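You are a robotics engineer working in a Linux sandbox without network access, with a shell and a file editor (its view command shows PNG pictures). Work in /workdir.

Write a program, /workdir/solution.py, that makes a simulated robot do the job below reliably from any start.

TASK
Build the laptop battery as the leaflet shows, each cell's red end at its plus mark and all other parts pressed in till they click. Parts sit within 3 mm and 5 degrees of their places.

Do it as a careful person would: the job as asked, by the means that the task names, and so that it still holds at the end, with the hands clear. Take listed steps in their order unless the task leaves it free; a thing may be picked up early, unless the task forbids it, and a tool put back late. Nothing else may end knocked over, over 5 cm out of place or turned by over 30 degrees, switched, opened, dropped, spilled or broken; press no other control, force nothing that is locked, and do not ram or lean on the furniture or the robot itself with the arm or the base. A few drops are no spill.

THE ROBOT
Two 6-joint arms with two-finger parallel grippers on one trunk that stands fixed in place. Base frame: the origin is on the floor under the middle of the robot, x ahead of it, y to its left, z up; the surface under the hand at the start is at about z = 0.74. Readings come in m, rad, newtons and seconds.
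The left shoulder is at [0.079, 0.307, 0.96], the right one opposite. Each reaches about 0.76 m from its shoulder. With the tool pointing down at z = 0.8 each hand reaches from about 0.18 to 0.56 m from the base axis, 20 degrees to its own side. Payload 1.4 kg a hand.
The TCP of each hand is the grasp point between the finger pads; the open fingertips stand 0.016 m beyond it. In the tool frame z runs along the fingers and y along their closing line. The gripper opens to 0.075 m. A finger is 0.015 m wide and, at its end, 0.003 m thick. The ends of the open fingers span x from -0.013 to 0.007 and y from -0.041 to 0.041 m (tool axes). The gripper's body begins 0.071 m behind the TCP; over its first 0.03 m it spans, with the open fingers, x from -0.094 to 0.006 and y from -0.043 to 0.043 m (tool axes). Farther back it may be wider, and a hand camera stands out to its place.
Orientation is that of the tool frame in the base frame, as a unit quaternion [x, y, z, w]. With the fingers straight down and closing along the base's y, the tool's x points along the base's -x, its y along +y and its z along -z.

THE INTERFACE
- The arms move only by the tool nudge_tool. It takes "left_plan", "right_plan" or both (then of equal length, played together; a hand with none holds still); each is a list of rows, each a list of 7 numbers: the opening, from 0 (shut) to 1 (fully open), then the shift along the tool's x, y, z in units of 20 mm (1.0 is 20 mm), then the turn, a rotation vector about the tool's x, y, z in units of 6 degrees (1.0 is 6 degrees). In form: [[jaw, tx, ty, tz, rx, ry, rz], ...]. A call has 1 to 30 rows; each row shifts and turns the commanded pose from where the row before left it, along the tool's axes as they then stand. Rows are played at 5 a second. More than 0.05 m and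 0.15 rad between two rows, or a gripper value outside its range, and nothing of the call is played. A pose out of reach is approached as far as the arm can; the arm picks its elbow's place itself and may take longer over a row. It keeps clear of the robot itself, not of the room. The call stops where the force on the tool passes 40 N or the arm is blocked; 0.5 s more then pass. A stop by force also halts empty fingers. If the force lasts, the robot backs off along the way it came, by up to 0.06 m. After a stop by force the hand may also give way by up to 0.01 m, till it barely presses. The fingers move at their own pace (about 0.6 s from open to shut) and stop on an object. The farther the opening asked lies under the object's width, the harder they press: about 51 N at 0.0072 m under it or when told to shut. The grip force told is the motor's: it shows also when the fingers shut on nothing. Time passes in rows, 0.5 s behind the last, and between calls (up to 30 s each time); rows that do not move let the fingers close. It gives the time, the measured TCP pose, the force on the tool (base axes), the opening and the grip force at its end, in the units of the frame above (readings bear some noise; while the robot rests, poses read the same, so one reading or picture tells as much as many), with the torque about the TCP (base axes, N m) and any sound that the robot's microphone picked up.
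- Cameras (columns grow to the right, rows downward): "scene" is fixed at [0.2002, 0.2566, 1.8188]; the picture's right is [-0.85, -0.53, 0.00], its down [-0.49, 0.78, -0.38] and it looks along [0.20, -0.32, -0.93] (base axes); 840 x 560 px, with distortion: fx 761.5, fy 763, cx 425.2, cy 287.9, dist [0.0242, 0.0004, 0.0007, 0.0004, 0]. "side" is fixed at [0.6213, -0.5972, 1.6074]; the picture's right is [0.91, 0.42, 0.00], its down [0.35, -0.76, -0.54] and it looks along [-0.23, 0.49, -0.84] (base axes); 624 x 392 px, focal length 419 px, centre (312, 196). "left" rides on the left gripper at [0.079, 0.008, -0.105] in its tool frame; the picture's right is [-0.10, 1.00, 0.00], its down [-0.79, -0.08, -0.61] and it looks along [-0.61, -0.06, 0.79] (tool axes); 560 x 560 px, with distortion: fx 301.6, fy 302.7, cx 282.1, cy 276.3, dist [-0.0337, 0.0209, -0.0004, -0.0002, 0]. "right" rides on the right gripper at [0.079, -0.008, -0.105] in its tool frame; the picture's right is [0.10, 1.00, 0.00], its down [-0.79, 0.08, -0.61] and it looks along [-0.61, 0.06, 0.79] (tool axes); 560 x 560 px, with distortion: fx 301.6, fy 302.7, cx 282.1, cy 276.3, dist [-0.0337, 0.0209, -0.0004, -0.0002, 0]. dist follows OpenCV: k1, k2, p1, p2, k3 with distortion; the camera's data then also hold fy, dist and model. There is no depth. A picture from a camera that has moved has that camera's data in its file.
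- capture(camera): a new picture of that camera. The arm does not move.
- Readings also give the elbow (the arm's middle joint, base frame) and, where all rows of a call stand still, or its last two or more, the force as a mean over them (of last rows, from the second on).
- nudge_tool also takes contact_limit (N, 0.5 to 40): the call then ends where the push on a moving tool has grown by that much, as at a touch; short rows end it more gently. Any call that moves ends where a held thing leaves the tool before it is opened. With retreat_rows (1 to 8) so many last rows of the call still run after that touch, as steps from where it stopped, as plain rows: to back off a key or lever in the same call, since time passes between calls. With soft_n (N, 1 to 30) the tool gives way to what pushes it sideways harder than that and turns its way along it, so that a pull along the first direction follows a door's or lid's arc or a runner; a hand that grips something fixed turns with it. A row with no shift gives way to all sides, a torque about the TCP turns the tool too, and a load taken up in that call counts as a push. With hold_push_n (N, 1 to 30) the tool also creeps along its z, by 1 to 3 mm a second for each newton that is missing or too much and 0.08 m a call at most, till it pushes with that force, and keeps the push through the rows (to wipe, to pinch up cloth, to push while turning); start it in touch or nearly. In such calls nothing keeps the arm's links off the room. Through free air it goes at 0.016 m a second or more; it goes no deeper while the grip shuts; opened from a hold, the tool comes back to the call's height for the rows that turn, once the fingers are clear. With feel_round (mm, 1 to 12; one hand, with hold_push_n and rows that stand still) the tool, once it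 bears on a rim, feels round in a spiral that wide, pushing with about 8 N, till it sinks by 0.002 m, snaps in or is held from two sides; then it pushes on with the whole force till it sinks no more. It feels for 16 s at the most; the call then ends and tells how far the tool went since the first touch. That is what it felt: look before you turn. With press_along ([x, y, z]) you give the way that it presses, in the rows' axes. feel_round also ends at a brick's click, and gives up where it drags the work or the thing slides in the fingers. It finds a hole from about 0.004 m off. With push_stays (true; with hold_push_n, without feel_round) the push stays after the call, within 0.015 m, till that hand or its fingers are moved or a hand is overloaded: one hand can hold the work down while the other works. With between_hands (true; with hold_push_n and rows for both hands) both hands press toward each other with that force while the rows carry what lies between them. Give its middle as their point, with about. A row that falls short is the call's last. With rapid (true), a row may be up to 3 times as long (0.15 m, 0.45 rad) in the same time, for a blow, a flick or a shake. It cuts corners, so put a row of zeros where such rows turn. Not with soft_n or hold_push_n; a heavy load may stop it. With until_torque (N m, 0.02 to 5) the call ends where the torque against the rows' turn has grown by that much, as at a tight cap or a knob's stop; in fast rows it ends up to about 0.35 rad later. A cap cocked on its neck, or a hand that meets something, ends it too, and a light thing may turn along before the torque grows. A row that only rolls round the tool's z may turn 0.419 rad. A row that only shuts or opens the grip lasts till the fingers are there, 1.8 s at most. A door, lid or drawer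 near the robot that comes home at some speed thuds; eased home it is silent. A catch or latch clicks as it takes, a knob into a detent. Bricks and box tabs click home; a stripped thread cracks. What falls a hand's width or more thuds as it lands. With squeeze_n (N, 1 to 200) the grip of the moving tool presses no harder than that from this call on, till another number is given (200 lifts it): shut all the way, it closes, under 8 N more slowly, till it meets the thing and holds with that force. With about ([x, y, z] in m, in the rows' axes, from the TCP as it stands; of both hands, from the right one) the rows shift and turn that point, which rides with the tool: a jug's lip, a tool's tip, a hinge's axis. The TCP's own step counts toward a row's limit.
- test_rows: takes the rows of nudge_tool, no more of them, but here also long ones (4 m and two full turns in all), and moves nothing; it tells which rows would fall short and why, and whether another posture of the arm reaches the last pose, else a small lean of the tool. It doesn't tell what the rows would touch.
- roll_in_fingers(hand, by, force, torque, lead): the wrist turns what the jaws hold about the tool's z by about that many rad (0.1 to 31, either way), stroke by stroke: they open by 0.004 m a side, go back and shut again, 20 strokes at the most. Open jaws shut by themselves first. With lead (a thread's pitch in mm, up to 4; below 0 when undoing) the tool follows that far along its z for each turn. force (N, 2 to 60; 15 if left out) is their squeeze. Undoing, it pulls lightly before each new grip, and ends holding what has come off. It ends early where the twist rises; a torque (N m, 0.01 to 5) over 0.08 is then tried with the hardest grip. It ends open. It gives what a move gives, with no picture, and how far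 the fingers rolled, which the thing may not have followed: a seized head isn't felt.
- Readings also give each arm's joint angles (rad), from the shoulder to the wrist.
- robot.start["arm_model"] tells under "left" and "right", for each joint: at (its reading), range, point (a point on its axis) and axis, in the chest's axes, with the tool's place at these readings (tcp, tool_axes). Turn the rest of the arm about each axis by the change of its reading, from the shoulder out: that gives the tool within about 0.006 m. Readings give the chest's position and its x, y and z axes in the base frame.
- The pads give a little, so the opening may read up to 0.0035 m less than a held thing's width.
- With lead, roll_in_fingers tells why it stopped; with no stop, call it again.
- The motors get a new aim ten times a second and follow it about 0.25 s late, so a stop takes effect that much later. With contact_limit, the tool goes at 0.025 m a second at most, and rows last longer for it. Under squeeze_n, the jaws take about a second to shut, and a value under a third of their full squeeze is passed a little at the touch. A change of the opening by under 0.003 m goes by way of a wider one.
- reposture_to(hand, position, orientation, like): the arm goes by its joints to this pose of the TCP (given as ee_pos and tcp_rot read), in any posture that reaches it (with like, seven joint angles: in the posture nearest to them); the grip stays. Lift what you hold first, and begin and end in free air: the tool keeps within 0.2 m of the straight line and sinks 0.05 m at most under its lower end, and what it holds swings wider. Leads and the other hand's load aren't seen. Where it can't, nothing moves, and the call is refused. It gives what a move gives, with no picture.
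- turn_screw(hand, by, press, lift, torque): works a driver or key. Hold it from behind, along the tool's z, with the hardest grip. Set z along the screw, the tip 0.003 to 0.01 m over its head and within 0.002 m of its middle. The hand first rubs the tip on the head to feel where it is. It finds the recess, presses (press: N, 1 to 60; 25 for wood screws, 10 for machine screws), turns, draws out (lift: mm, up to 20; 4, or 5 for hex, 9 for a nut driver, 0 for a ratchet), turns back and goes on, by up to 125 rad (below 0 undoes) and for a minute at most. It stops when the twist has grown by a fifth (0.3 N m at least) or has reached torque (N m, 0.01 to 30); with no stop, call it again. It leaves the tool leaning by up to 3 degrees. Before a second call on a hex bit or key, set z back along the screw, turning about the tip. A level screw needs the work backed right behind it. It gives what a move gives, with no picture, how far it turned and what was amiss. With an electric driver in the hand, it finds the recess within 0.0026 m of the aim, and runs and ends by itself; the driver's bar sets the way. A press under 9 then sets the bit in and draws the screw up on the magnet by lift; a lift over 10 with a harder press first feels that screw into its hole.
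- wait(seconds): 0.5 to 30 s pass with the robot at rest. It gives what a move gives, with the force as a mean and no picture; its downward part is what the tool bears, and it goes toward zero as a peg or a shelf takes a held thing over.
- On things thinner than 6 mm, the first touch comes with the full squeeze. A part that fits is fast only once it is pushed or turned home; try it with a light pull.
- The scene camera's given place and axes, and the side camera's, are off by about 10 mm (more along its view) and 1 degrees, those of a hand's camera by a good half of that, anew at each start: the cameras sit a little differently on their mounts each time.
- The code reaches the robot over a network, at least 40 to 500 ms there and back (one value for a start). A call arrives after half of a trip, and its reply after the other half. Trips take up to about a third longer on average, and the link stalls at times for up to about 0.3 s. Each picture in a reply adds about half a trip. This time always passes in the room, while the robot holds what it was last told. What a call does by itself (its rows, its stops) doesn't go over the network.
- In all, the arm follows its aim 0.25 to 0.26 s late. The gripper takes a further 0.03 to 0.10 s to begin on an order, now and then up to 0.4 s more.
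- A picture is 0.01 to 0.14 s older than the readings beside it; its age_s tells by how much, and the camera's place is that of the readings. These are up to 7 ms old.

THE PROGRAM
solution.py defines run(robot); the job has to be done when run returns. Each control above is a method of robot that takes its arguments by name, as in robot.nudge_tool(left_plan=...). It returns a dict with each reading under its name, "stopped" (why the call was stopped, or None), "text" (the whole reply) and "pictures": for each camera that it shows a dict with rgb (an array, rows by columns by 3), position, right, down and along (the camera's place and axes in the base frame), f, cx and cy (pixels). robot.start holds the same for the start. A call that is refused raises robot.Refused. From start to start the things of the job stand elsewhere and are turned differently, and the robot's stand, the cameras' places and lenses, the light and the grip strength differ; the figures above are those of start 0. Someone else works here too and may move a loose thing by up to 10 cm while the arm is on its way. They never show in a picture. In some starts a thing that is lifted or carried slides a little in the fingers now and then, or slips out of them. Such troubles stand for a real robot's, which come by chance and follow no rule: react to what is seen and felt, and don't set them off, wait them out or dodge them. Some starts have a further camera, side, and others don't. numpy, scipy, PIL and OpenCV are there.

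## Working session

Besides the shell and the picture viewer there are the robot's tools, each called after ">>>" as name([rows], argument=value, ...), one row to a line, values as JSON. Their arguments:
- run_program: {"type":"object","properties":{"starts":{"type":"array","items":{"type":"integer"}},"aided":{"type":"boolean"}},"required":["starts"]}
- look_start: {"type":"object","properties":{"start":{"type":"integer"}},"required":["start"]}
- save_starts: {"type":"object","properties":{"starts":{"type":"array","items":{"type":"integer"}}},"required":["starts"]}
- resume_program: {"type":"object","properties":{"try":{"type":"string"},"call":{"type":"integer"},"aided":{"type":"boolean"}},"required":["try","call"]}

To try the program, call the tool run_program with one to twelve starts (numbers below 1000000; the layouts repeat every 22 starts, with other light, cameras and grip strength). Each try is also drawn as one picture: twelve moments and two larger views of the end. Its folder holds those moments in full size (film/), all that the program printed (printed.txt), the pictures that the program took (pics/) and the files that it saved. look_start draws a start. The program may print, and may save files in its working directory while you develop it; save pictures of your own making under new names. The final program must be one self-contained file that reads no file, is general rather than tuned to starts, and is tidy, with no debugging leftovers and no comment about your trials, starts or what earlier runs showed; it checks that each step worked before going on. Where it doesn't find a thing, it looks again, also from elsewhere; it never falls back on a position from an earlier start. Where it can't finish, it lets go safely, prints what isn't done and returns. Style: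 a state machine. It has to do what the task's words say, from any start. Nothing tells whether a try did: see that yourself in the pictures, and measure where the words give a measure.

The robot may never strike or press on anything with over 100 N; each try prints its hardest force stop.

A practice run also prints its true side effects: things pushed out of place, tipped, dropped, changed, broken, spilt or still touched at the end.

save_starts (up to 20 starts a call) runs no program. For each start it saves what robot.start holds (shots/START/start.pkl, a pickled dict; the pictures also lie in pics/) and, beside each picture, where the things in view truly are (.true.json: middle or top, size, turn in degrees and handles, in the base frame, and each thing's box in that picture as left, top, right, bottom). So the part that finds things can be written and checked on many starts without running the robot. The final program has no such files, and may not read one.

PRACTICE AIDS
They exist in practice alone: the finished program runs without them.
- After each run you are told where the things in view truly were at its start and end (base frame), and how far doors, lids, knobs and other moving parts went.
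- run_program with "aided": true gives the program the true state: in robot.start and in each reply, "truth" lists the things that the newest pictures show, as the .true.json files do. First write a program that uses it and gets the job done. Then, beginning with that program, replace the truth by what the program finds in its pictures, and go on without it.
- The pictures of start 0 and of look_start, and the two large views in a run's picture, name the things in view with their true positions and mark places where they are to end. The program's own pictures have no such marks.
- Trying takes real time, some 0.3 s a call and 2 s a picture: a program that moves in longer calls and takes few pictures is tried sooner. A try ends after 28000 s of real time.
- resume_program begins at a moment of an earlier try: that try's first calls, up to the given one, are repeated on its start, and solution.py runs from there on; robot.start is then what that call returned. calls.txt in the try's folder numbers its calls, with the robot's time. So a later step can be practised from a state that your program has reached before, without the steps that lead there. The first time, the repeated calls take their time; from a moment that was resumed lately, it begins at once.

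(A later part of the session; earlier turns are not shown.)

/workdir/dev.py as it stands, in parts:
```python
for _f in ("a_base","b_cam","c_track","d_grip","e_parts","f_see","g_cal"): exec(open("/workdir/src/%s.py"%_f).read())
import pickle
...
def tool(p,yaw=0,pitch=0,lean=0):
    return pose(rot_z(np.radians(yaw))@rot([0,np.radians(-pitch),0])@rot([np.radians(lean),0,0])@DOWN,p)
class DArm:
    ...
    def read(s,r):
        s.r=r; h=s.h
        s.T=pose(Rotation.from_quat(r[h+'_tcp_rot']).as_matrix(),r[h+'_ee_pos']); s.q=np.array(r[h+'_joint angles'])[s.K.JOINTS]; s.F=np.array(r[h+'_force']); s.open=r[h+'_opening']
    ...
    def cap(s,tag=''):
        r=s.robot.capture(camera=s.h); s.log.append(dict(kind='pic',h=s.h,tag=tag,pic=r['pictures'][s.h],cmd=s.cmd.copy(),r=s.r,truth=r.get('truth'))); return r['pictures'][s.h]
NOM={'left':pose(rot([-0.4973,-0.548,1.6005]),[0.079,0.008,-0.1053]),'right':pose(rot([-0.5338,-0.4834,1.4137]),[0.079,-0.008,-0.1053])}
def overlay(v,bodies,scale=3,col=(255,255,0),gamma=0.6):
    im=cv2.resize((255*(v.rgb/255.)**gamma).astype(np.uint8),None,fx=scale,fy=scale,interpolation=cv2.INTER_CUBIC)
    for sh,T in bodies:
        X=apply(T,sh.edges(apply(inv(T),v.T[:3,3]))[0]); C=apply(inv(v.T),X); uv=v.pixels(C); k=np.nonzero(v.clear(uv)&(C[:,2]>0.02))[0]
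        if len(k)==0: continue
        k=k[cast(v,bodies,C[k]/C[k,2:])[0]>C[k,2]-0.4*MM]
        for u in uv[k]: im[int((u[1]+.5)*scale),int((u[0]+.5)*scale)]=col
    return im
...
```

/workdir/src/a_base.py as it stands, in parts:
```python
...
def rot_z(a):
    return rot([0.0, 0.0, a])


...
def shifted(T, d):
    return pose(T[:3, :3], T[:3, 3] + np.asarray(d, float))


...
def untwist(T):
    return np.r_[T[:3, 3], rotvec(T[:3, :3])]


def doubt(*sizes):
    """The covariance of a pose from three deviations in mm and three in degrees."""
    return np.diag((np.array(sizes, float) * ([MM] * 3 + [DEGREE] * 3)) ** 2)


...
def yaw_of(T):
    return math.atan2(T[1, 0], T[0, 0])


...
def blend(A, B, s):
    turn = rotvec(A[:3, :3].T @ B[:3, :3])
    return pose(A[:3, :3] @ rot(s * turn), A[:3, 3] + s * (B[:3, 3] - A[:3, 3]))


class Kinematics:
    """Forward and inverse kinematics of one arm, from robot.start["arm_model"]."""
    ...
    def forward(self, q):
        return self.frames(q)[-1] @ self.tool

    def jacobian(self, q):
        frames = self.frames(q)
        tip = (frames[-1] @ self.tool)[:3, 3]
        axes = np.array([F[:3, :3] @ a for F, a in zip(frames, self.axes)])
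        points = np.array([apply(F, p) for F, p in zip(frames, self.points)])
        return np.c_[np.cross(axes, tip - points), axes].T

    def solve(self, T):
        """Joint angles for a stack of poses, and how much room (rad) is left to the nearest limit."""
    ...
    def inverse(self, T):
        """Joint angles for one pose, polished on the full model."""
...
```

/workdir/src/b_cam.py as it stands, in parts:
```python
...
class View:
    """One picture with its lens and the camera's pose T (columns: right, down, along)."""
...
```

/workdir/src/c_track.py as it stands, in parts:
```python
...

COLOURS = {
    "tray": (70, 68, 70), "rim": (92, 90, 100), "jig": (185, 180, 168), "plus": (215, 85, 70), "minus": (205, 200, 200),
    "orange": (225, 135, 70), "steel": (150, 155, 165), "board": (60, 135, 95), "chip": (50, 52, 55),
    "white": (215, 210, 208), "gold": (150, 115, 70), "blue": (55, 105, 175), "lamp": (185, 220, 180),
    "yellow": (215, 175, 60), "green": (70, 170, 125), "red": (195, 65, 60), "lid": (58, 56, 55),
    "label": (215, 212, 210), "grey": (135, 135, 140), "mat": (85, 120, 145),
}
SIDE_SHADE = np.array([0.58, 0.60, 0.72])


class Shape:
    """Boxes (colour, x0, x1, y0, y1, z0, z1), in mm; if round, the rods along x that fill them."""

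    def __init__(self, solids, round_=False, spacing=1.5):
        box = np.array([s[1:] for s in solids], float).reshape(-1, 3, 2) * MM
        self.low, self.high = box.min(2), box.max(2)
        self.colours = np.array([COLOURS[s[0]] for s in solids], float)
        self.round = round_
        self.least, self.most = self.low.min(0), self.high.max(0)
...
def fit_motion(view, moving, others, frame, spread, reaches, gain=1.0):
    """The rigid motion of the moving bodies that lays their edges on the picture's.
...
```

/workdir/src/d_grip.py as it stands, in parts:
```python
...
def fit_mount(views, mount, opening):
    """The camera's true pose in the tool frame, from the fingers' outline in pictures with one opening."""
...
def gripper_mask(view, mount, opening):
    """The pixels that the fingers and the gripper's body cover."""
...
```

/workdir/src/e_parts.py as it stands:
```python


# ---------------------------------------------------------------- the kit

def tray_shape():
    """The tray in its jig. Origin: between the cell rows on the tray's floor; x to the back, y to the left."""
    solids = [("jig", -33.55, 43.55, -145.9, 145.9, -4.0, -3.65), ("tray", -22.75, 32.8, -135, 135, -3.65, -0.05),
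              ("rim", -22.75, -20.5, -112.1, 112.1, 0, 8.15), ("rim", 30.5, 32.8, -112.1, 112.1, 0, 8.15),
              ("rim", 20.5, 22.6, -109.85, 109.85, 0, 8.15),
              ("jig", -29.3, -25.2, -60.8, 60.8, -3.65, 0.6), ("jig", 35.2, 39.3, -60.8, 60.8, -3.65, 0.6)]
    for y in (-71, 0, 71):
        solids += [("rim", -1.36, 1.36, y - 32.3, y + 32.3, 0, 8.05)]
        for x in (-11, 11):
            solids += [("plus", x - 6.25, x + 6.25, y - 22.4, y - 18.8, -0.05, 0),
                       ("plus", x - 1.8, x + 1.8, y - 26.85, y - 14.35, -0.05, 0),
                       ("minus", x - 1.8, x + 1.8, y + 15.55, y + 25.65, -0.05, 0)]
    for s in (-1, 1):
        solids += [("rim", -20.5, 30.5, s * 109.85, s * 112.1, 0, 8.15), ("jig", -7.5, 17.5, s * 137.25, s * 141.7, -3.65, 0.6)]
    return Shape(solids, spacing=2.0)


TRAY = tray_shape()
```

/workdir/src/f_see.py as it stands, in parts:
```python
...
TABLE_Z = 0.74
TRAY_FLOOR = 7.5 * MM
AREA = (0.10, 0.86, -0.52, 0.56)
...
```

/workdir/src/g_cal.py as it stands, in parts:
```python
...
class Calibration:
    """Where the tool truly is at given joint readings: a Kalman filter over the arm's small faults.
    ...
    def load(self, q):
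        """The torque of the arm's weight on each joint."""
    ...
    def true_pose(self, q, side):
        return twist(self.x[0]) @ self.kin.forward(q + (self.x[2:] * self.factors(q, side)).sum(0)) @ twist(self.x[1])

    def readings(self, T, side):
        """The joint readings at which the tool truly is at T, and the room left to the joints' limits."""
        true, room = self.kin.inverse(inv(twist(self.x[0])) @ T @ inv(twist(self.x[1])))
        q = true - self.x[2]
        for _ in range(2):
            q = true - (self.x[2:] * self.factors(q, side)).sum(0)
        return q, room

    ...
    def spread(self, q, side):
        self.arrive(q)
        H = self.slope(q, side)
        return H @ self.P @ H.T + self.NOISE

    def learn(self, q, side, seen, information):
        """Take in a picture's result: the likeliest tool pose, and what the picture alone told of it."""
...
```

View /workdir/v/a.png

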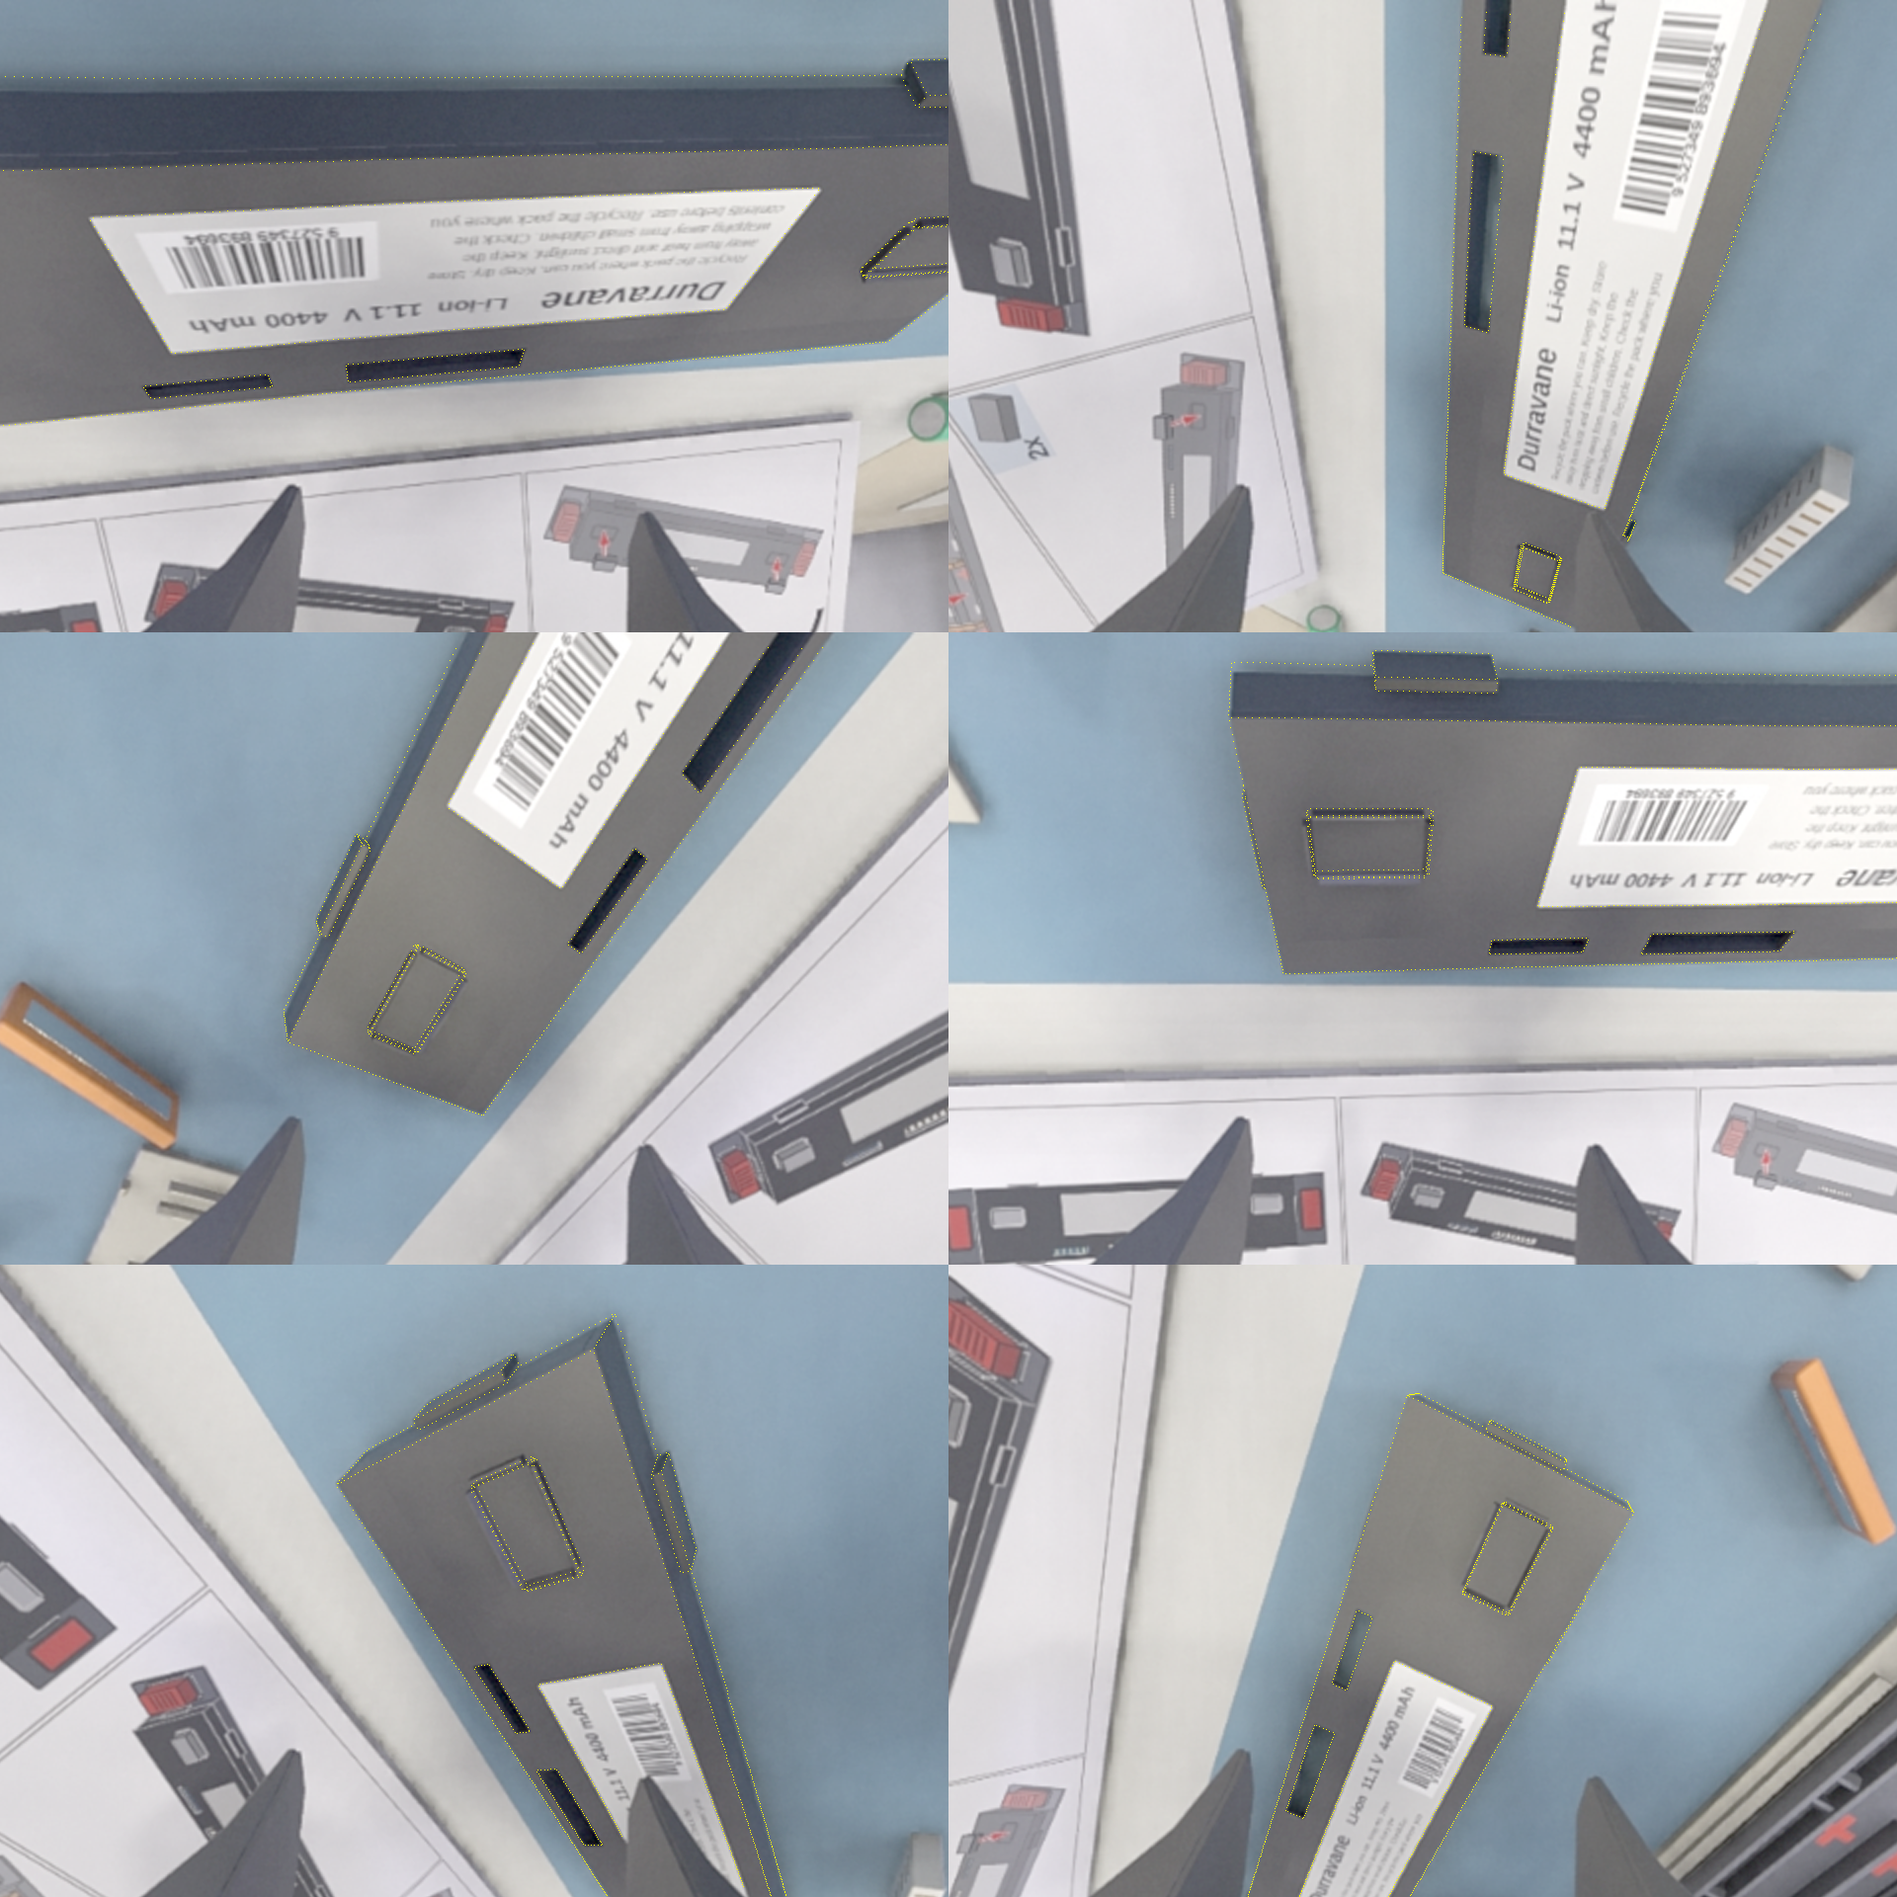

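```bash
cd /workdir; python3 - <<'E'
s=open('src/c_track.py').read()
a=s.index('COLOURS = {'); b=s.index('class Shape')
s=s[:a]+'''COLOURS = {
    "tray": (70, 68, 70), "rim": (92, 90, 100), "jig": (185, 180, 168), "plus": (215, 85, 70), "minus": (205, 200, 200),
    "orange": (190, 112, 62), "steel": (110, 130, 135), "board": (62, 112, 82), "chip": (62, 60, 56),
    "white": (205, 200, 197), "gold": (140, 112, 75), "blue": (65, 100, 160), "lamp": (185, 210, 175),
    "yellow": (200, 160, 55), "green": (62, 150, 105), "red": (175, 65, 62), "lid": (54, 53, 54), "hole": (18, 22, 30),
    "label": (200, 197, 195), "grey": (135, 132, 138), "mat": (80, 110, 138),
}
SIDE_SHADE = np.array([0.46, 0.50, 0.62])


'''+s[b:]
open('src/c_track.py','w').write(s)
s=open('src/e_parts.py').read()
s=s.replace("TRAY = tray_shape()\n","")
s+='''def block_shape(colour, size, marks=None):
    """A block about its middle, less its rounded edges; marks: colour, count, pitch, length, width on top, height."""
    x, y, z = (np.array(size) - 0.7) / 2
    solids = [(colour, -x, x, -y, y, -z, z)]
    if marks:
        ink, count, pitch, length, width, height = marks
        for at in (np.arange(count) - (count - 1) / 2) * pitch:
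            solids += [(ink, at - length / 2, at + length / 2, -y - 0.2, y + 0.2, -height / 2, height / 2)]
            if width:
                solids += [(ink, at - length / 2, at + length / 2, -width / 2, width / 2, z + 0.1, z + 0.2)]
    return Shape(solids, spacing=1.0)


def lid_shape():
    """The lid about the middle of its height; its windows lie on the side of +y."""
    top, skirt = 7.25, -4.4
    solids = [("lid", -112.2, 112.2, -27.8, 27.8, skirt, top), ("label", -54.8, 54.8, -20.8, 9.3, top, top + 0.05),
              ("hole", -12.5, 24.7, 17.7, 24.2, top, top + 0.05), ("hole", 40.0, 63.4, 18.7, 23.2, top, top + 0.05)]
    for s in (-1, 1):
        solids += [("lid", s * 112.2, s * 114.3, -9.8, 9.8, -top, -0.3)]
        solids += [("lid", s * 69.4, s * 89.3, u * 27.8, u * 29.8, -top, -0.3) for u in (-1, 1)]
    return Shape(solids, spacing=2.0)


class Kind:
    """A sort of part. Its frame: origin in the middle, x along its length, z up when it is fitted."""

    def __init__(self, name, size, colour=None, marks=None, shape=None):
        self.name, self.size = name, np.array(size) * MM
        self.shape = shape or block_shape(colour, size, marks)


TRAY = tray_shape()
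PLATE = Kind("contact plate", (40, 5, 18), "orange", ("steel", 1, 0, 33.5, 0, 9))
BOARD = Kind("protection board", (80, 7, 16), "board", ("chip", 4, 17.25, 10.8, 4.8, 5.6))
CONNECTOR = Kind("connector block", (38, 7, 18), "white", ("gold", 8, 4.4, 1.3, 4.5, 6))
GAUGE = Kind("charge gauge", (26, 7, 17), "blue", ("lamp", 5, 4.6, 2.2, 4.9, 6))
SENSOR = Kind("heat sensor", (16, 7, 17), "yellow", ("chip", 1, 0, 4.8, 4.8, 5.6))
TAB = Kind("locking tab", (30, 14, 16), "red")
PAD = Kind("grey pad", (20, 11.2, 8), "grey")
LID = Kind("lid", (224.4, 55.6, 14.5), shape=lid_shape())
CELL = Kind("cell", (65, 18, 18), shape=Shape([("green", -32.2, 23.6, -9, 9, -9, 9), ("red", 23.6, 32.2, -9.1, 9.1, -9.1, 9.1)], True))
'''
open('src/e_parts.py','w').write(s)
s=open('src/f_see.py').read()
s=s.replace("TRAY_FLOOR = 7.5 * MM","TRAY_FLOOR = 9.4 * MM")
open('src/f_see.py','w').write(s)
E
cat > src/h_arm.py <<'E'


# ---------------------------------------------------------------- the arms

class Jolt(Exception):
    """The robot stopped a move by itself."""


class Arm:
    """One arm. Its poses are true poses of the tool; the calibration and the joints' lag turn them into rows."""

    STIFFNESS = np.array([80.0, 80.0, 80.0, 12.0, 12.0, 12.0])

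    def __init__(self, robot, hand):
        start = robot.start
        self.robot, self.hand = robot, hand
        self.kin = Kinematics(start["arm_model"][hand], pose(np.array(start["chest axes"]).T, start["chest position"]))
        self.calibration = Calibration(self.kin)
        view = View(start["pictures"][hand])
        self.told_mount = inv(self.kin.tool) @ view.told
        self.mount = self.told_mount
        self.q, self.side, self.way = self.kin.at.copy(), np.zeros(6), np.zeros(6)
        self.command = self.kin.tool.copy()
        self.lag = {1: np.array([4.5, 13, 11, 7, 6, 7]) * 1e-3, -1: np.array([-4.5, -17, -9, -8, -6, -7]) * 1e-3}
        self.jaw = 1.0
        self.opening, self.force, self.clicked = start[hand + "_opening"], np.zeros(3), False

    @property
    def pose(self):
        return self.calibration.true_pose(self.q, self.side)

    def _take(self, T):
        q = self.kin.inverse(T)[0]
        self.side = np.clip(self.side + (q - self.q) / 0.003, -1, 1)
        self.q = q

    def _read(self, reply):
        self._take(pose(Rotation.from_quat(reply[self.hand + "_tcp_rot"]).as_matrix(), reply[self.hand + "_ee_pos"]))
        self.opening, self.force = reply[self.hand + "_opening"], np.array(reply[self.hand + "_force"])
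        self.clicked |= "click" in reply["text"]

    def look(self):
        view = View(self.robot.capture(camera=self.hand)["pictures"][self.hand])
        self._take(view.told @ inv(self.told_mount))
        view.T, view.hidden = self.pose @ self.mount, gripper_mask(view, self.mount, self.opening)
        return view

    def _send(self, aims):
        """Command these joint angles, a row or more for each."""
        rows = []
        for aim in aims:
            start, goal = self.command, self.kin.forward(aim)
            distance, angle = gap(start, goal)
            count = max(1, math.ceil(max(distance / 0.045, angle / 0.14)))
            for k in range(count):
                T = blend(start, goal, (k + 1) / count)
                T[:3, 3] = np.round(T[:3, 3], 4)
                step = untwist(inv(self.command) @ T)
                rows.append([self.jaw] + (step[:3] / 0.02).tolist() + (step[3:] / (6 * DEGREE)).tolist())
                self.command = T
        for first in range(0, len(rows), 30):
            reply = self.robot.nudge_tool(**{self.hand + "_plan": rows[first:first + 30]})
            self._read(reply)
            if reply["stopped"]:
                raise Jolt(reply["stopped"])

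    def play(self, goals, pushes=None):
        """Pass through these joint readings, leading each joint by its lag; pushes are forces to exert there."""
        at, way, run, aims = self.q.copy(), np.zeros(6), np.zeros(6), []
        for k, q in enumerate(goals):
            moves = abs(q - at) > 0.0007
            run = np.where(moves & (np.sign(q - at) != way), 0, run) + moves * abs(q - at)
            way, at = np.where(moves, np.sign(q - at), way), np.where(moves, q, at)
            aim = q + (self.lag[1] * (1 + way) + self.lag[-1] * (1 - way)) / 2
            if pushes is not None:
                aim += self.kin.jacobian(q)[:3].T @ pushes[k] / self.STIFFNESS
            aims.append(np.clip(aim, self.kin.low + 0.01, self.kin.high - 0.01))
        self._send(aims)
        self.way = way
        if pushes is None:
            miss = goals[-1] - self.q
            for sign, lag in self.lag.items():
                lag += 0.4 * np.clip(miss, -0.006, 0.006) * ((way == sign) & (run > 0.004))

    def joints(self, poses):
        """The joint readings along a way of true poses."""
        q, side, out = self.q, self.side, []
        for T in poses:
            side = np.clip(side + (self.calibration.readings(T, side)[0] - q) / 0.003, -1, 1)
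            q = self.calibration.readings(T, side)[0]
            out.append(q)
        return out

    def line(self, T, step=0.008, start=None, pushes=None):
        """A straight move that eases out."""
        start = self.pose if start is None else start
        distance, angle = gap(start, T)
        count = math.ceil(max(distance / step, angle / 0.08)) + 1
        shares = [min(1.0, (k + 1) / (count - 0.75)) for k in range(count)]
        self.play(self.joints([blend(start, T, s) for s in shares]), pushes)

    def swing(self, T, step=0.035):
        """A move by the joints that eases in and out."""
        goal = self.joints([T])[0]
        distance, angle = gap(self.pose, T)
        count = math.ceil(max(distance / step, angle / 0.12, abs(goal - self.q).max() / 0.12)) + 2
        speeds = np.minimum(np.minimum(np.arange(1, count + 1) / 2, np.arange(count, 0, -1) ** 2 / 6), 1)
        self.play([self.q + s * (goal - self.q) for s in np.cumsum(speeds) / speeds.sum()])

    def set_opening(self, opening):
        self.jaw = float(np.clip(opening / FULL_OPENING, 0, 1))
        self._read(self.robot.nudge_tool(**{self.hand + "_plan": [[self.jaw, 0, 0, 0, 0, 0, 0]] * 2}))
E
sed -i 's/"f_see","g_cal")/"f_see","g_cal","h_arm")/' dev.py
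cat >> dev.py <<'E'
class Rec:
    "records all replies for offline replay"
    def __init__(s,robot): s._r=robot; s.start=robot.start; s.Refused=robot.Refused; s.f=open('rec.pkl','wb'); s.n=0; s.last=robot.start; s._put('start',{},robot.start)
    def _put(s,name,kw,r):
        r=dict(r)
        if r.get('pictures'): r['pictures']={k:{**p,'rgb':cv2.imencode('.png',np.ascontiguousarray(p['rgb']),[cv2.IMWRITE_PNG_COMPRESSION,1])[1]} for k,p in r['pictures'].items()}
        pickle.dump((name,kw,r),s.f); s.f.flush()
    def __getattr__(s,name):
        def call(**kw):
            r=getattr(s._r,name)(**kw); s.n+=1; s._put(name,kw,r); s.last=r; return r
        return call
def records(run):
    import glob
    f=open(glob.glob('/workdir/runs/%s*/rec.pkl'%run)[0],'rb')
    while True:
        try: name,kw,r=pickle.load(f)
        except (EOFError,pickle.UnpicklingError): return
        if r.get('pictures'): r['pictures']={k:{**p,'rgb':cv2.imdecode(p['rgb'],1)} for k,p in r['pictures'].items()}
        yield name,kw,r
def mmdeg(T): return (untwist(T)*[1000,1000,1000,57.3,57.3,57.3]).round(2)
E
cat > exp1.py <<'E'
exec(open('/workdir/dev.py').read())
class W: pass
w=W(); w.n=0; w.fitted=[]
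def shot(v,bodies,name):
    w.n+=1; cv2.imwrite('o%03d_%s.png'%(w.n,name),overlay(v,bodies,3)[300:1200,390:1290,::-1])
def see_tray(A,v,others=()):
    S=A.calibration.spread(A.q,A.side); T=A.pose; v.T=T@A.mount
    D,share,info=fit_motion(v,[(TRAY,w.tray)]+w.fitted,list(others),T,S,[14,6,3,2] if np.sqrt(S[0,0]+S[1,1])>0.003 else [5,3,2]); T2=inv(D)@T
    if share>0.45: A.calibration.learn(A.q,A.side,T2,info); v.T=A.pose@A.mount
    return share,mmdeg(inv(T)@T2)
def setup(robot,hands):
    w.tray=pose(None,[0.452,-0.099,TABLE_Z+TRAY_FLOOR]); arms=[]
    for h in hands:
        A=Arm(robot,h); A.mount,ok=fit_mount([View(robot.start['pictures'][h])],A.told_mount,A.opening); arms.append(A)
        s=1 if h=='left' else -1
        for p,yaw,pitch in (([.40,-.1+s*.06,.90],0,0),([.44,-.1+s*.08,.83],-s*90,0),([.45,-.1,.80],-s*40,10),([.45,-.1+s*.05,.80],0,20),([.45,-.1+s*.12,.81],s*60,0),([.45,-.1+s*.04,.80],-s*90,20)):
            T=tool(p,yaw,pitch)
            if A.kin.solve(T)[1]<0.1: print('skip',p); continue
            A.swing(T); print('swing miss',mmdeg(inv(T)@A.pose),see_tray(A,A.look()))
    return arms
def grasp_for(kind,pitch=0,lift=9.0,flip=False):
    "tool pose in the part's frame: lowest tip corner lift mm above the part's bottom"
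    R=tool([0,0,0],180*flip,pitch)[:3,:3]; corners=np.array([[7,0,16],[-3.9,0,16]])*MM@R.T; mid=np.array([1,0,13])*MM@R.T
    return pose(R,[-mid[0],0,-kind.size[2]/2+lift*MM-corners[:,2].min()])
def locate(A,kind,P,first):
    v=A.look(); see_tray(A,v)
    for _ in range(2 if first else 1):
        M,share,info=fit_motion(v,[(kind.shape,P)],[],P,doubt(5,5,0.3,.3,.3,8),[14,6,3,2] if first else [5,3,2]); P=M@P
    print('  locate',round(share,2),(P[:3,3]*1000).round(1),np.degrees(yaw_of(P)).round(1)); shot(v,[(kind.shape,P)],'locate'); return P
def in_hand(A,v,kind,G,S=None):
    P=A.pose@inv(G); v.T=A.pose@A.mount
    M,share,info=fit_motion(v,[(kind.shape,P)],[],P,doubt(1.5,0.5,1.5,.5,3,.7) if S is None else S,[6,3,2]); G2=inv(M@P)@A.pose
    print('  in hand',round(share,2),mmdeg(inv(P)@M@P)); return G2
def pick(A,kind,xy,yaw,G,z=0,wide=12):
    P=pose(rot_z(np.radians(yaw)),[*xy,TABLE_Z+z+kind.size[2]/2]); A.jaw=min(1,(kind.size[1]+wide*MM)/FULL_OPENING)
    A.swing(shifted(P@G,[0,0,0.05])); P=locate(A,kind,P,True)
    A.line(shifted(P@G,[0,0,0.014])); P=locate(A,kind,P,False)
    A.line(P@G,0.005); print('  at grasp',mmdeg(P@G@inv(P@G)@inv(P@G)@A.pose)); A.set_opening(0); print('  grip',A.opening,A.robot.last[A.hand+'_gripper_force'],mmdeg(inv(P@G)@A.pose))
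    G=inv(P)@A.pose; A.line(shifted(A.pose,[0,0,0.035])); v=A.look(); G=in_hand(A,v,kind,G); shot(v,[(kind.shape,A.pose@inv(G))],'held'); return G
def report(A,G,goal,tag):
    s=[l for l in A.robot.last['text'].split('\n') if 'sound' in l or 'click' in l or 'hear' in l]
    print('  ',tag,mmdeg(inv(goal)@A.pose@inv(G)),A.force,A.opening,s)
def check(A,kind,G,goal,tag):
    v=A.look(); r=see_tray(A,v,[(kind.shape,A.pose@inv(G))]); G=in_hand(A,v,kind,G,doubt(.7,.3,.7,.3,2,.5)); print('  tray',r); report(A,G,goal,tag); shot(v,[(TRAY,w.tray),(kind.shape,A.pose@inv(G))]+w.fitted,tag); return G
def insert(A,kind,G,goal,rim=8.15):
    A.swing(shifted(goal@G,[0,0,0.04])); G=check(A,kind,G,goal,'high')
    A.line(shifted(goal@G,[0,0,(rim+7)*MM])); G=check(A,kind,G,goal,'mid')
    A.line(shifted(goal@G,[0,0,(rim+2)*MM]),0.003); G=check(A,kind,G,goal,'low')
    A.line(shifted(goal@G,[0,0,(rim-3)*MM]),0.002,pushes=[np.zeros(3)]*9); G=check(A,kind,G,goal,'in')
    A.line(shifted(goal@G,[0,0,0]),0.002,pushes=[np.zeros(3)]*19); report(A,G,goal,'down')
    q=A.joints([goal@G])[0]; A.clicked=False
    for f in (2,4,6,9,12,16,20):
        A.play([q]*2,[[0,0,-f]]*2); report(A,G,goal,'push %d'%f)
        if A.clicked: break
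    G=check(A,kind,G,goal,'pushed')
    A.play([A.q]*2,[[0,0,0]]*2); A.set_opening(kind.size[1]+0.006); A.line(shifted(A.pose,[0,0,0.04]))
    v=A.look(); see_tray(A,v); M,share,_=fit_motion(v,[(kind.shape,goal)],[(TRAY,w.tray)]+w.fitted,goal,doubt(1,1,2,2,2,2),[8,4,2]); print('  left at',round(share,2),mmdeg(inv(goal)@M@goal)); shot(v,[(TRAY,w.tray),(kind.shape,M@goal)],'left')
    w.fitted.append((kind.shape,goal))
def place(kind,x,y,yaw,z=0): return w.tray@pose(rot_z(np.radians(yaw)),[x*MM,y*MM,z*MM+kind.size[2]/2])
E
cat > solution.py <<'E'
exec(open('/workdir/exp1.py').read())
def run(robot):
    robot=Rec(robot); A,=setup(robot,['right'])
    for xy,yaw,y in (((.372,-.2),-48,-106.5),((.317,-.175),16,-35.5)):
        print('PLATE'); G=pick(A,PLATE,xy,yaw,grasp_for(PLATE)); insert(A,PLATE,G,place(PLATE,0,y,0))
    print('GAUGE'); G=pick(A,GAUGE,(.392,-.277),-4,grasp_for(GAUGE)); insert(A,GAUGE,G,place(GAUGE,26.5,-51.6,90))
    print(robot.last.keys())
E
python3 -c "exec(open('exp1.py').read())"
```

```text
(no output)
```

>>> run_program(starts=[0], aided=true)

```text
start 0: the program ran to its end; ended at 117 s after 99 calls; force stops 0; side effects: none; picture: runs/009_start0/film.png
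truly, at the start (base frame, m): green cell middle [0.304, 0.064, 0.749], turned 171.0 degrees; green cell middle [0.314, -0.044, 0.749], turned -85.0 degrees; green cell middle [0.434, 0.125, 0.753], turned -90.0 degrees; green cell middle [0.476, 0.125, 0.753], turned -90.0 degrees; green cell middle [0.518, 0.125, 0.753], turned -90.0 degrees; green cell middle [0.683, 0.191, 0.749], turned 89.0 degrees; orange contact plate middle [0.373, -0.202, 0.749], turned 42.0 degrees; orange contact plate middle [0.392, -0.037, 0.749], turned 162.0 degrees; orange contact plate middle [0.542, -0.192, 0.749], turned 68.0 degrees; orange contact plate middle [0.317, -0.175, 0.749], turned 106.0 degrees; green protection board middle [0.506, -0.289, 0.748], turned 63.0 degrees; white connector block middle [0.528, -0.008, 0.749], turned -97.0 degrees; blue charge gauge middle [0.392, -0.277, 0.748], turned -4.0 degrees; yellow heat sensor middle [0.507, 0.188, 0.748], turned -55.0 degrees; black battery lid middle [0.594, -0.05, 0.749], turned -87.0 degrees; red locking tab middle [0.287, -0.219, 0.748], turned 129.0 degrees
truly, at the end (base frame, m): green cell middle [0.304, 0.064, 0.749], turned 171.0 degrees; green cell middle [0.314, -0.044, 0.749], turned -85.0 degrees; green cell middle [0.434, 0.125, 0.753], turned -90.0 degrees; green cell middle [0.476, 0.125, 0.753], turned -90.0 degrees; green cell middle [0.518, 0.125, 0.753], turned -90.0 degrees; green cell middle [0.683, 0.191, 0.749], turned 89.0 degrees; orange contact plate middle [0.455, -0.207, 0.759], turned 89.0 degrees; orange contact plate middle [0.392, -0.037, 0.749], turned 162.0 degrees; orange contact plate middle [0.542, -0.192, 0.749], turned 68.0 degrees; orange contact plate middle [0.455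, -0.135, 0.759], turned 89.0 degrees; green protection board middle [0.506, -0.289, 0.748], turned 63.0 degrees; white connector block middle [0.528, -0.008, 0.749], turned -97.0 degrees; blue charge gauge middle [0.483, -0.152, 0.759], turned 89.0 degrees; yellow heat sensor middle [0.507, 0.188, 0.748], turned -55.0 degrees; black battery lid middle [0.594, -0.05, 0.749], turned -87.0 degrees; red locking tab middle [0.287, -0.219, 0.748], turned 129.0 degrees
2.88  0.02 -0.16 -0.02] [-1.1  0.1 12.6] 0.0036 []
   push 12 [ 0.06  0.67  2.41  0.14 -0.09  0.17] [ 0.6 -0.5 16.9] 0.0036 []
   push 16 [-0.39  0.24  1.89  0.06 -0.09  0.01] [-1.1 -0.7 18. ] 0.0036 []
   push 20 [0.33 0.62 1.27 0.02 0.06 0.26] [-1.5 -1.1 21. ] 0.0036 []
  in hand 0.77 [ 0.01 -0.03  0.01  0.1   0.82  0.08]
  tray (0.7518037518037518, array([-1.9 ,  0.16, -2.25,  0.06, -0.41,  0.08]))
   pushed [1.89 0.86 3.48 0.13 0.54 0.35] [-1.5 -1.1 21. ] 0.0036 []
  left at 0.86 [-2.21  0.47  3.27 -0.28 -3.87 -1.06]
GAUGE
  locate 0.92 [ 389.7 -275.2  748.9] -3.8
  locate 0.86 [ 389.7 -275.2  749.2] -4.6
  at grasp [ 0.04 -1.89  0.72  0.11 -0.23  0.2 ]
  grip 0.006 50.5 [-0.16 -1.37  0.91  0.11 -0.32  0.09]
  in hand 0.95 [-0.34 -1.39  0.2  -0.54  0.01  0.54]
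  in hand 0.79 [-0.11 -0.47  0.08  0.05  0.37  0.24]
  tray (0.6841294298921418, array([ 0.72, -0.27, -0.02, -0.31,  0.02,  0.08]))
   high [-0.63  1.04 39.52  0.39  0.49  0.28] [-0.5 -0.6  0.6] 0.006 []
  in hand 0.82 [-0.26  0.11  0.24  0.2   0.74  0.31]
  tray (0.6324655436447167, array([-0.85, -0.23, -0.26, -0.11, -0.12, -0.03]))
   mid [-0.47  0.76 14.76  0.36  0.72  0.37] [0.7 1.  0.1] 0.006 []
  in hand 0.91 [ 0.13  0.29 -0.19  0.22  0.54  0.13]
  tray (0.6656626506024096, array([-0.35, -0.2 , -0.13, -0.09, -0.01, -0.04]))
   low [-2.55  0.51  8.65  0.31  0.82 -0.07] [ 2.  -0.2  0.7] 0.006 []
  in hand 0.83 [-0.29  0.14 -0.01  0.03  1.59 -0.37]
  tray (0.649016641452345, array([ 0.65, -0.49,  0.85, -0.6 , -0.08,  0.02]))
   in [-1.37  0.81  3.37  0.24  1.87 -0.26] [ 0.6  1.1 -0.1] 0.006 []
   down [-0.54 -0.12  0.46  0.    0.32 -0.05] [1.3 1.1 0.9] 0.006 []
   push 2 [-0.57  0.01 -0.24  0.07  0.07  0.11] [2.2 1.2 2.2] 0.006 []
   push 4 [-0.69 -0.06 -0.26  0.06  0.07 -0.  ] [-0.2 -0.5  2.8] 0.006 []
   push 6 [-0.55  0.27 -0.57  0.19 -0.11  0.04] [1.5 0.9 4.7] 0.006 []
   push 9 [-0.91  0.25 -1.1   0.12 -0.07 -0.09] [-0.5 -0.4  5.2] 0.006 []
   push 12 [-0.14 -1.04 -0.24 -0.02 -0.16 -0.02] [-1.2  0.   8.7] 0.006 []
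   push 16 [-1.23  0.84 -2.63  0.03  0.03 -0.03] [ 0.6  1.3 14.2] 0.006 ['heard: snap']
   push 20 [-0.99  1.   -2.73  0.07  0.01  0.  ] [ 0.7  0.8 15.3] 0.006 []
  in hand 0.55 [-0.06  0.16 -0.01  0.08  0.59 -0.27]
  tray (0.6734059097978227, array([-0.47, -1.54, -2.73, -0.23,  0.09, -0.08]))
   pushed [-1.33  0.91 -1.65  0.2   0.65 -0.32] [ 0.7  0.8 15.3] 0.006 []
  left at 0.87 [-1.29 -0.87  2.92  0.37  0.17  0.24]
dict_keys(['stopped', 'text', 'taken', 'truth', 'pictures'])
```

```bash
cd /workdir; cat runs/009_start0/printed.txt; cat > sh.py <<'E'
import sys,glob,cv2,numpy as np
run=sys.argv[1]; fs=sorted(glob.glob('/workdir/runs/%s*/o*.png'%run)); pick=eval(sys.argv[2]); cols=int(sys.argv[3]) if len(sys.argv)>3 else 3
ims=[]
for i in pick:
    f=[f for f in fs if int(f.split('/')[-1][1:4])==i][0]; im=cv2.imread(f); s=1900//cols; im=cv2.resize(im,(s,s*im.shape[0]//im.shape[1]),interpolation=cv2.INTER_AREA) if s<im.shape[1] else im
    cv2.putText(im,f.split('/')[-1][:-4],(5,20),0,0.7,(0,255,255),2); ims.append(im)
while len(ims)%cols: ims.append(ims[0]*0)
cv2.imwrite('/workdir/v/a.png',np.vstack([np.hstack(ims[i:i+cols]) for i in range(0,len(ims),cols)]))
E
python3 sh.py 009 "[2,6,7,9,15,16,17,18,21]"
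```

```text
swing miss [-0.55  0.91 -1.5  -0.38 -0.04 -0.11] (0.9042089985486212, array([ 2.02, -0.01,  0.45,  0.66, -0.55, -0.94]))
swing miss [ 0.21 -0.4   1.48 -0.07 -0.14 -0.17] (0.7924528301886793, array([ 0.18, -0.97,  0.37, -0.94, -0.55,  0.  ]))
swing miss [-1.73  0.61  0.65  0.01 -0.04 -0.06] (0.6695906432748538, array([-0.09, -0.69,  0.88,  0.4 , -0.07, -0.18]))
swing miss [ 0.28 -0.63  1.83  0.05  0.04 -0.05] (0.7695652173913043, array([ 1.78, -0.08, -0.48, -0.2 ,  0.6 , -0.25]))
swing miss [ 1.45 -0.71  0.87 -0.01  0.17  0.06] (0.835725677830941, array([ 1.46,  1.59, -1.04, -0.03,  0.48, -0.09]))
swing miss [ 0.24  0.44 -0.64  0.14  0.21 -0.14] (0.771689497716895, array([ 1.07,  0.47, -0.56, -0.26,  0.07, -0.01]))
PLATE
  locate 1.0 [ 370.5 -199.6  749. ] -48.1
  locate 1.0 [ 370.4 -199.2  748.8] -47.8
  at grasp [ 1.27  0.49  0.45  0.19  0.06 -0.11]
  grip 0.0036 51.5 [ 1.2   0.99  0.81 -0.04  0.02 -0.25]
  in hand 1.0 [ 0.03  1.08  0.04  0.16 -1.91  0.73]
  in hand 0.91 [-0.45 -0.03  0.24  0.07  0.79  0.17]
  tray (0.7686676427525623, array([-1.07,  0.55, -0.13, -0.02,  0.09, -0.01]))
   high [ 0.15 -0.88 40.87  0.15  0.46 -0.01] [-2.4 -0.8  0.9] 0.0036 []
  in hand 1.0 [-0.26  0.1   0.21  0.12  1.    0.38]
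  tray (0.7720588235294118, array([ 1.19, -0.19, -0.08, -0.08,  0.07, -0.05]))
   mid [-0.81 -0.26 15.88  0.26  1.15  0.4 ] [ 0.6 -0.7  0.6] 0.0036 []
  in hand 0.95 [0.81 0.11 0.63 0.1  2.46 0.2 ]
  tray (0.8103186646433991, array([ 0.23, -0.11, -0.1 , -0.08, -0.05,  0.01]))
   low [-1.16 -0.35  9.81  0.08  2.79  0.34] [-1.4  0.4 -1.3] 0.0036 []
  in hand 0.74 [0.26 0.1  0.2  0.22 0.89 0.04]
  tray (0.7864661654135339, array([ 0.33, -0.  , -0.62,  0.02,  0.2 , -0.02]))
   in [-0.43  0.04  3.6  -0.11  1.15  0.11] [ 1.8  0.3 -0.9] 0.0036 []
   down [-0.21  0.02  1.97 -0.01  0.35 -0.15] [2.9 0.2 2.2] 0.0036 []
   push 2 [-0.15  0.09  1.76 -0.13  0.24  0.  ] [3.2 0.3 2.4] 0.0036 []
   push 4 [-0.26  0.35  1.16 -0.06  0.31  0.02] [0.1 0.7 5.1] 0.0036 []
   push 6 [-0.46 -0.08  0.86 -0.13  0.13  0.02] [0.2 0.3 6. ] 0.0036 []
   push 9 [-0.83  0.01  0.06 -0.07  0.11  0.06] [ 0.8 -0.6 10.4] 0.0036 []
   push 12 [-0.12 -0.1  -0.09 -0.2   0.17 -0.1 ] [-2.1 -0.7 12.3] 0.0036 []
   push 16 [-1.   -0.31 -0.39 -0.16  0.11  0.04] [ 2.8  0.6 14.2] 0.0036 ['heard: snap']
   push 20 [-0.89 -0.14 -0.96 -0.15  0.17 -0.09] [-1.6 -0.8 17.6] 0.0036 []
  in hand 0.79 [0.28 0.02 0.2  0.18 0.1  0.1 ]
  tray (0.7655068078668684, array([-0.92,  0.32, -2.97, -0.09, -0.05, -0.04]))
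   pushed [0.15 0.08 1.15 0.05 0.15 0.06] [-1.6 -0.8 17.6] 0.0036 []
  left at 0.96 [-0.83 -0.13  2.46 -2.05  0.14  1.14]
PLATE
  locate 1.0 [ 315.6 -173.2  749.1] 15.5
  locate 1.0 [ 315.5 -173.4  749. ] 15.7
  at grasp [ 1.26 -0.49  0.68  0.08 -0.08 -0.3 ]
  grip 0.0036 51.0 [ 1.4  -0.59  0.8   0.08 -0.08 -0.23]
  in hand 1.0 [ 0.75 -0.35 -0.68  0.42 -1.16  0.94]
  in hand 0.96 [-0.67 -0.14  0.46  0.04  1.03  0.16]
  tray (0.7466863033873343, array([-1.66, -0.76, -0.47, -0.12, -0.09,  0.04]))
   high [ 0.29 -1.74 40.01 -0.14  0.89  0.35] [-3.3 -1.1  0.4] 0.0036 []
  in hand 0.93 [-0.05  0.13  0.61 -0.03  8.14  0.46]
  tray (0.7463556851311953, array([ 0.74, -0.76,  0.44, -0.02, -0.02,  0.08]))
   mid [ 0.07 -2.04 14.13 -0.46  8.48 -0.05] [ 1.5  1.  -0.6] 0.0036 []
  in hand 0.91 [-0.11  0.08  0.08  0.14  5.92  0.38]
  tray (0.8081395348837209, array([ 0.08, -0.06, -0.12, -0.09, -0.05,  0.01]))
   low [-0.42 -0.66  9.02 -0.1   6.15  0.14] [ 3.3  1.1 -0.3] 0.0036 []
  in hand 0.81 [0.73 0.07 0.84 0.09 2.36 0.01]
  tray (0.7467248908296943, array([ 0.2 , -0.1 ,  0.06,  0.04,  0.07,  0.04]))
   in [ 0.49  0.07  5.39  0.24  2.73 -0.05] [ 3.9  1.3 -0.8] 0.0036 []
   down [ 0.35 -0.01  4.08  0.04 -0.03 -0.17] [2.3 1.4 1.5] 0.0036 []
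   push 2 [-0.22  0.04  3.31  0.02 -0.04 -0.02] [ 0.9 -1.   5.6] 0.0036 []
   push 4 [ 0.36  0.4   3.52  0.07 -0.07  0.  ] [-0.5 -0.6  6.5] 0.0036 []
   push 6 [ 0.04  0.15  2.72  0.06 -0.11 -0.02] [ 0.9 -1.4 10.8] 0.0036 []
   push 9 [ 0.54  0.4   2.88  0.02 -0.16 -0.02] [-1.1  0.1 12.6] 0.0036 []
   push 12 [ 0.06  0.67  2.41  0.14 -0.09  0.17] [ 0.6 -0.5 16.9] 0.0036 []
   push 16 [-0.39  0.24  1.89  0.06 -0.09  0.01] [-1.1 -0.7 18. ] 0.0036 []
   push 20 [0.33 0.62 1.27 0.02 0.06 0.26] [-1.5 -1.1 21. ] 0.0036 []
  in hand 0.77 [ 0.01 -0.03  0.01  0.1   0.82  0.08]
  tray (0.7518037518037518, array([-1.9 ,  0.16, -2.25,  0.06, -0.41,  0.08]))
   pushed [1.89 0.86 3.48 0.13 0.54 0.35] [-1.5 -1.1 21. ] 0.0036 []
  left at 0.86 [-2.21  0.47  3.27 -0.28 -3.87 -1.06]
GAUGE
  locate 0.92 [ 389.7 -275.2  748.9] -3.8
  locate 0.86 [ 389.7 -275.2  749.2] -4.6
  at grasp [ 0.04 -1.89  0.72  0.11 -0.23  0.2 ]
  grip 0.006 50.5 [-0.16 -1.37  0.91  0.11 -0.32  0.09]
  in hand 0.95 [-0.34 -1.39  0.2  -0.54  0.01  0.54]
  in hand 0.79 [-0.11 -0.47  0.08  0.05  0.37  0.24]
  tray (0.6841294298921418, array([ 0.72, -0.27, -0.02, -0.31,  0.02,  0.08]))
   high [-0.63  1.04 39.52  0.39  0.49  0.28] [-0.5 -0.6  0.6] 0.006 []
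  in hand 0.82 [-0.26  0.11  0.24  0.2   0.74  0.31]
  tray (0.6324655436447167, array([-0.85, -0.23, -0.26, -0.11, -0.12, -0.03]))
   mid [-0.47  0.76 14.76  0.36  0.72  0.37] [0.7 1.  0.1] 0.006 []
  in hand 0.91 [ 0.13  0.29 -0.19  0.22  0.54  0.13]
  tray (0.6656626506024096, array([-0.35, -0.2 , -0.13, -0.09, -0.01, -0.04]))
   low [-2.55  0.51  8.65  0.31  0.82 -0.07] [ 2.  -0.2  0.7] 0.006 []
  in hand 0.83 [-0.29  0.14 -0.01  0.03  1.59 -0.37]
  tray (0.649016641452345, array([ 0.65, -0.49,  0.85, -0.6 , -0.08,  0.02]))
   in [-1.37  0.81  3.37  0.24  1.87 -0.26] [ 0.6  1.1 -0.1] 0.006 []
   down [-0.54 -0.12  0.46  0.    0.32 -0.05] [1.3 1.1 0.9] 0.006 []
   push 2 [-0.57  0.01 -0.24  0.07  0.07  0.11] [2.2 1.2 2.2] 0.006 []
   push 4 [-0.69 -0.06 -0.26  0.06  0.07 -0.  ] [-0.2 -0.5  2.8] 0.006 []
   push 6 [-0.55  0.27 -0.57  0.19 -0.11  0.04] [1.5 0.9 4.7] 0.006 []
   push 9 [-0.91  0.25 -1.1   0.12 -0.07 -0.09] [-0.5 -0.4  5.2] 0.006 []
   push 12 [-0.14 -1.04 -0.24 -0.02 -0.16 -0.02] [-1.2  0.   8.7] 0.006 []
   push 16 [-1.23  0.84 -2.63  0.03  0.03 -0.03] [ 0.6  1.3 14.2] 0.006 ['heard: snap']
   push 20 [-0.99  1.   -2.73  0.07  0.01  0.  ] [ 0.7  0.8 15.3] 0.006 []
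  in hand 0.55 [-0.06  0.16 -0.01  0.08  0.59 -0.27]
  tray (0.6734059097978227, array([-0.47, -1.54, -2.73, -0.23,  0.09, -0.08]))
   pushed [-1.33  0.91 -1.65  0.2   0.65 -0.32] [ 0.7  0.8 15.3] 0.006 []
  left at 0.87 [-1.29 -0.87  2.92  0.37  0.17  0.24]
dict_keys(['stopped', 'text', 'taken', 'truth', 'pictures'])
```

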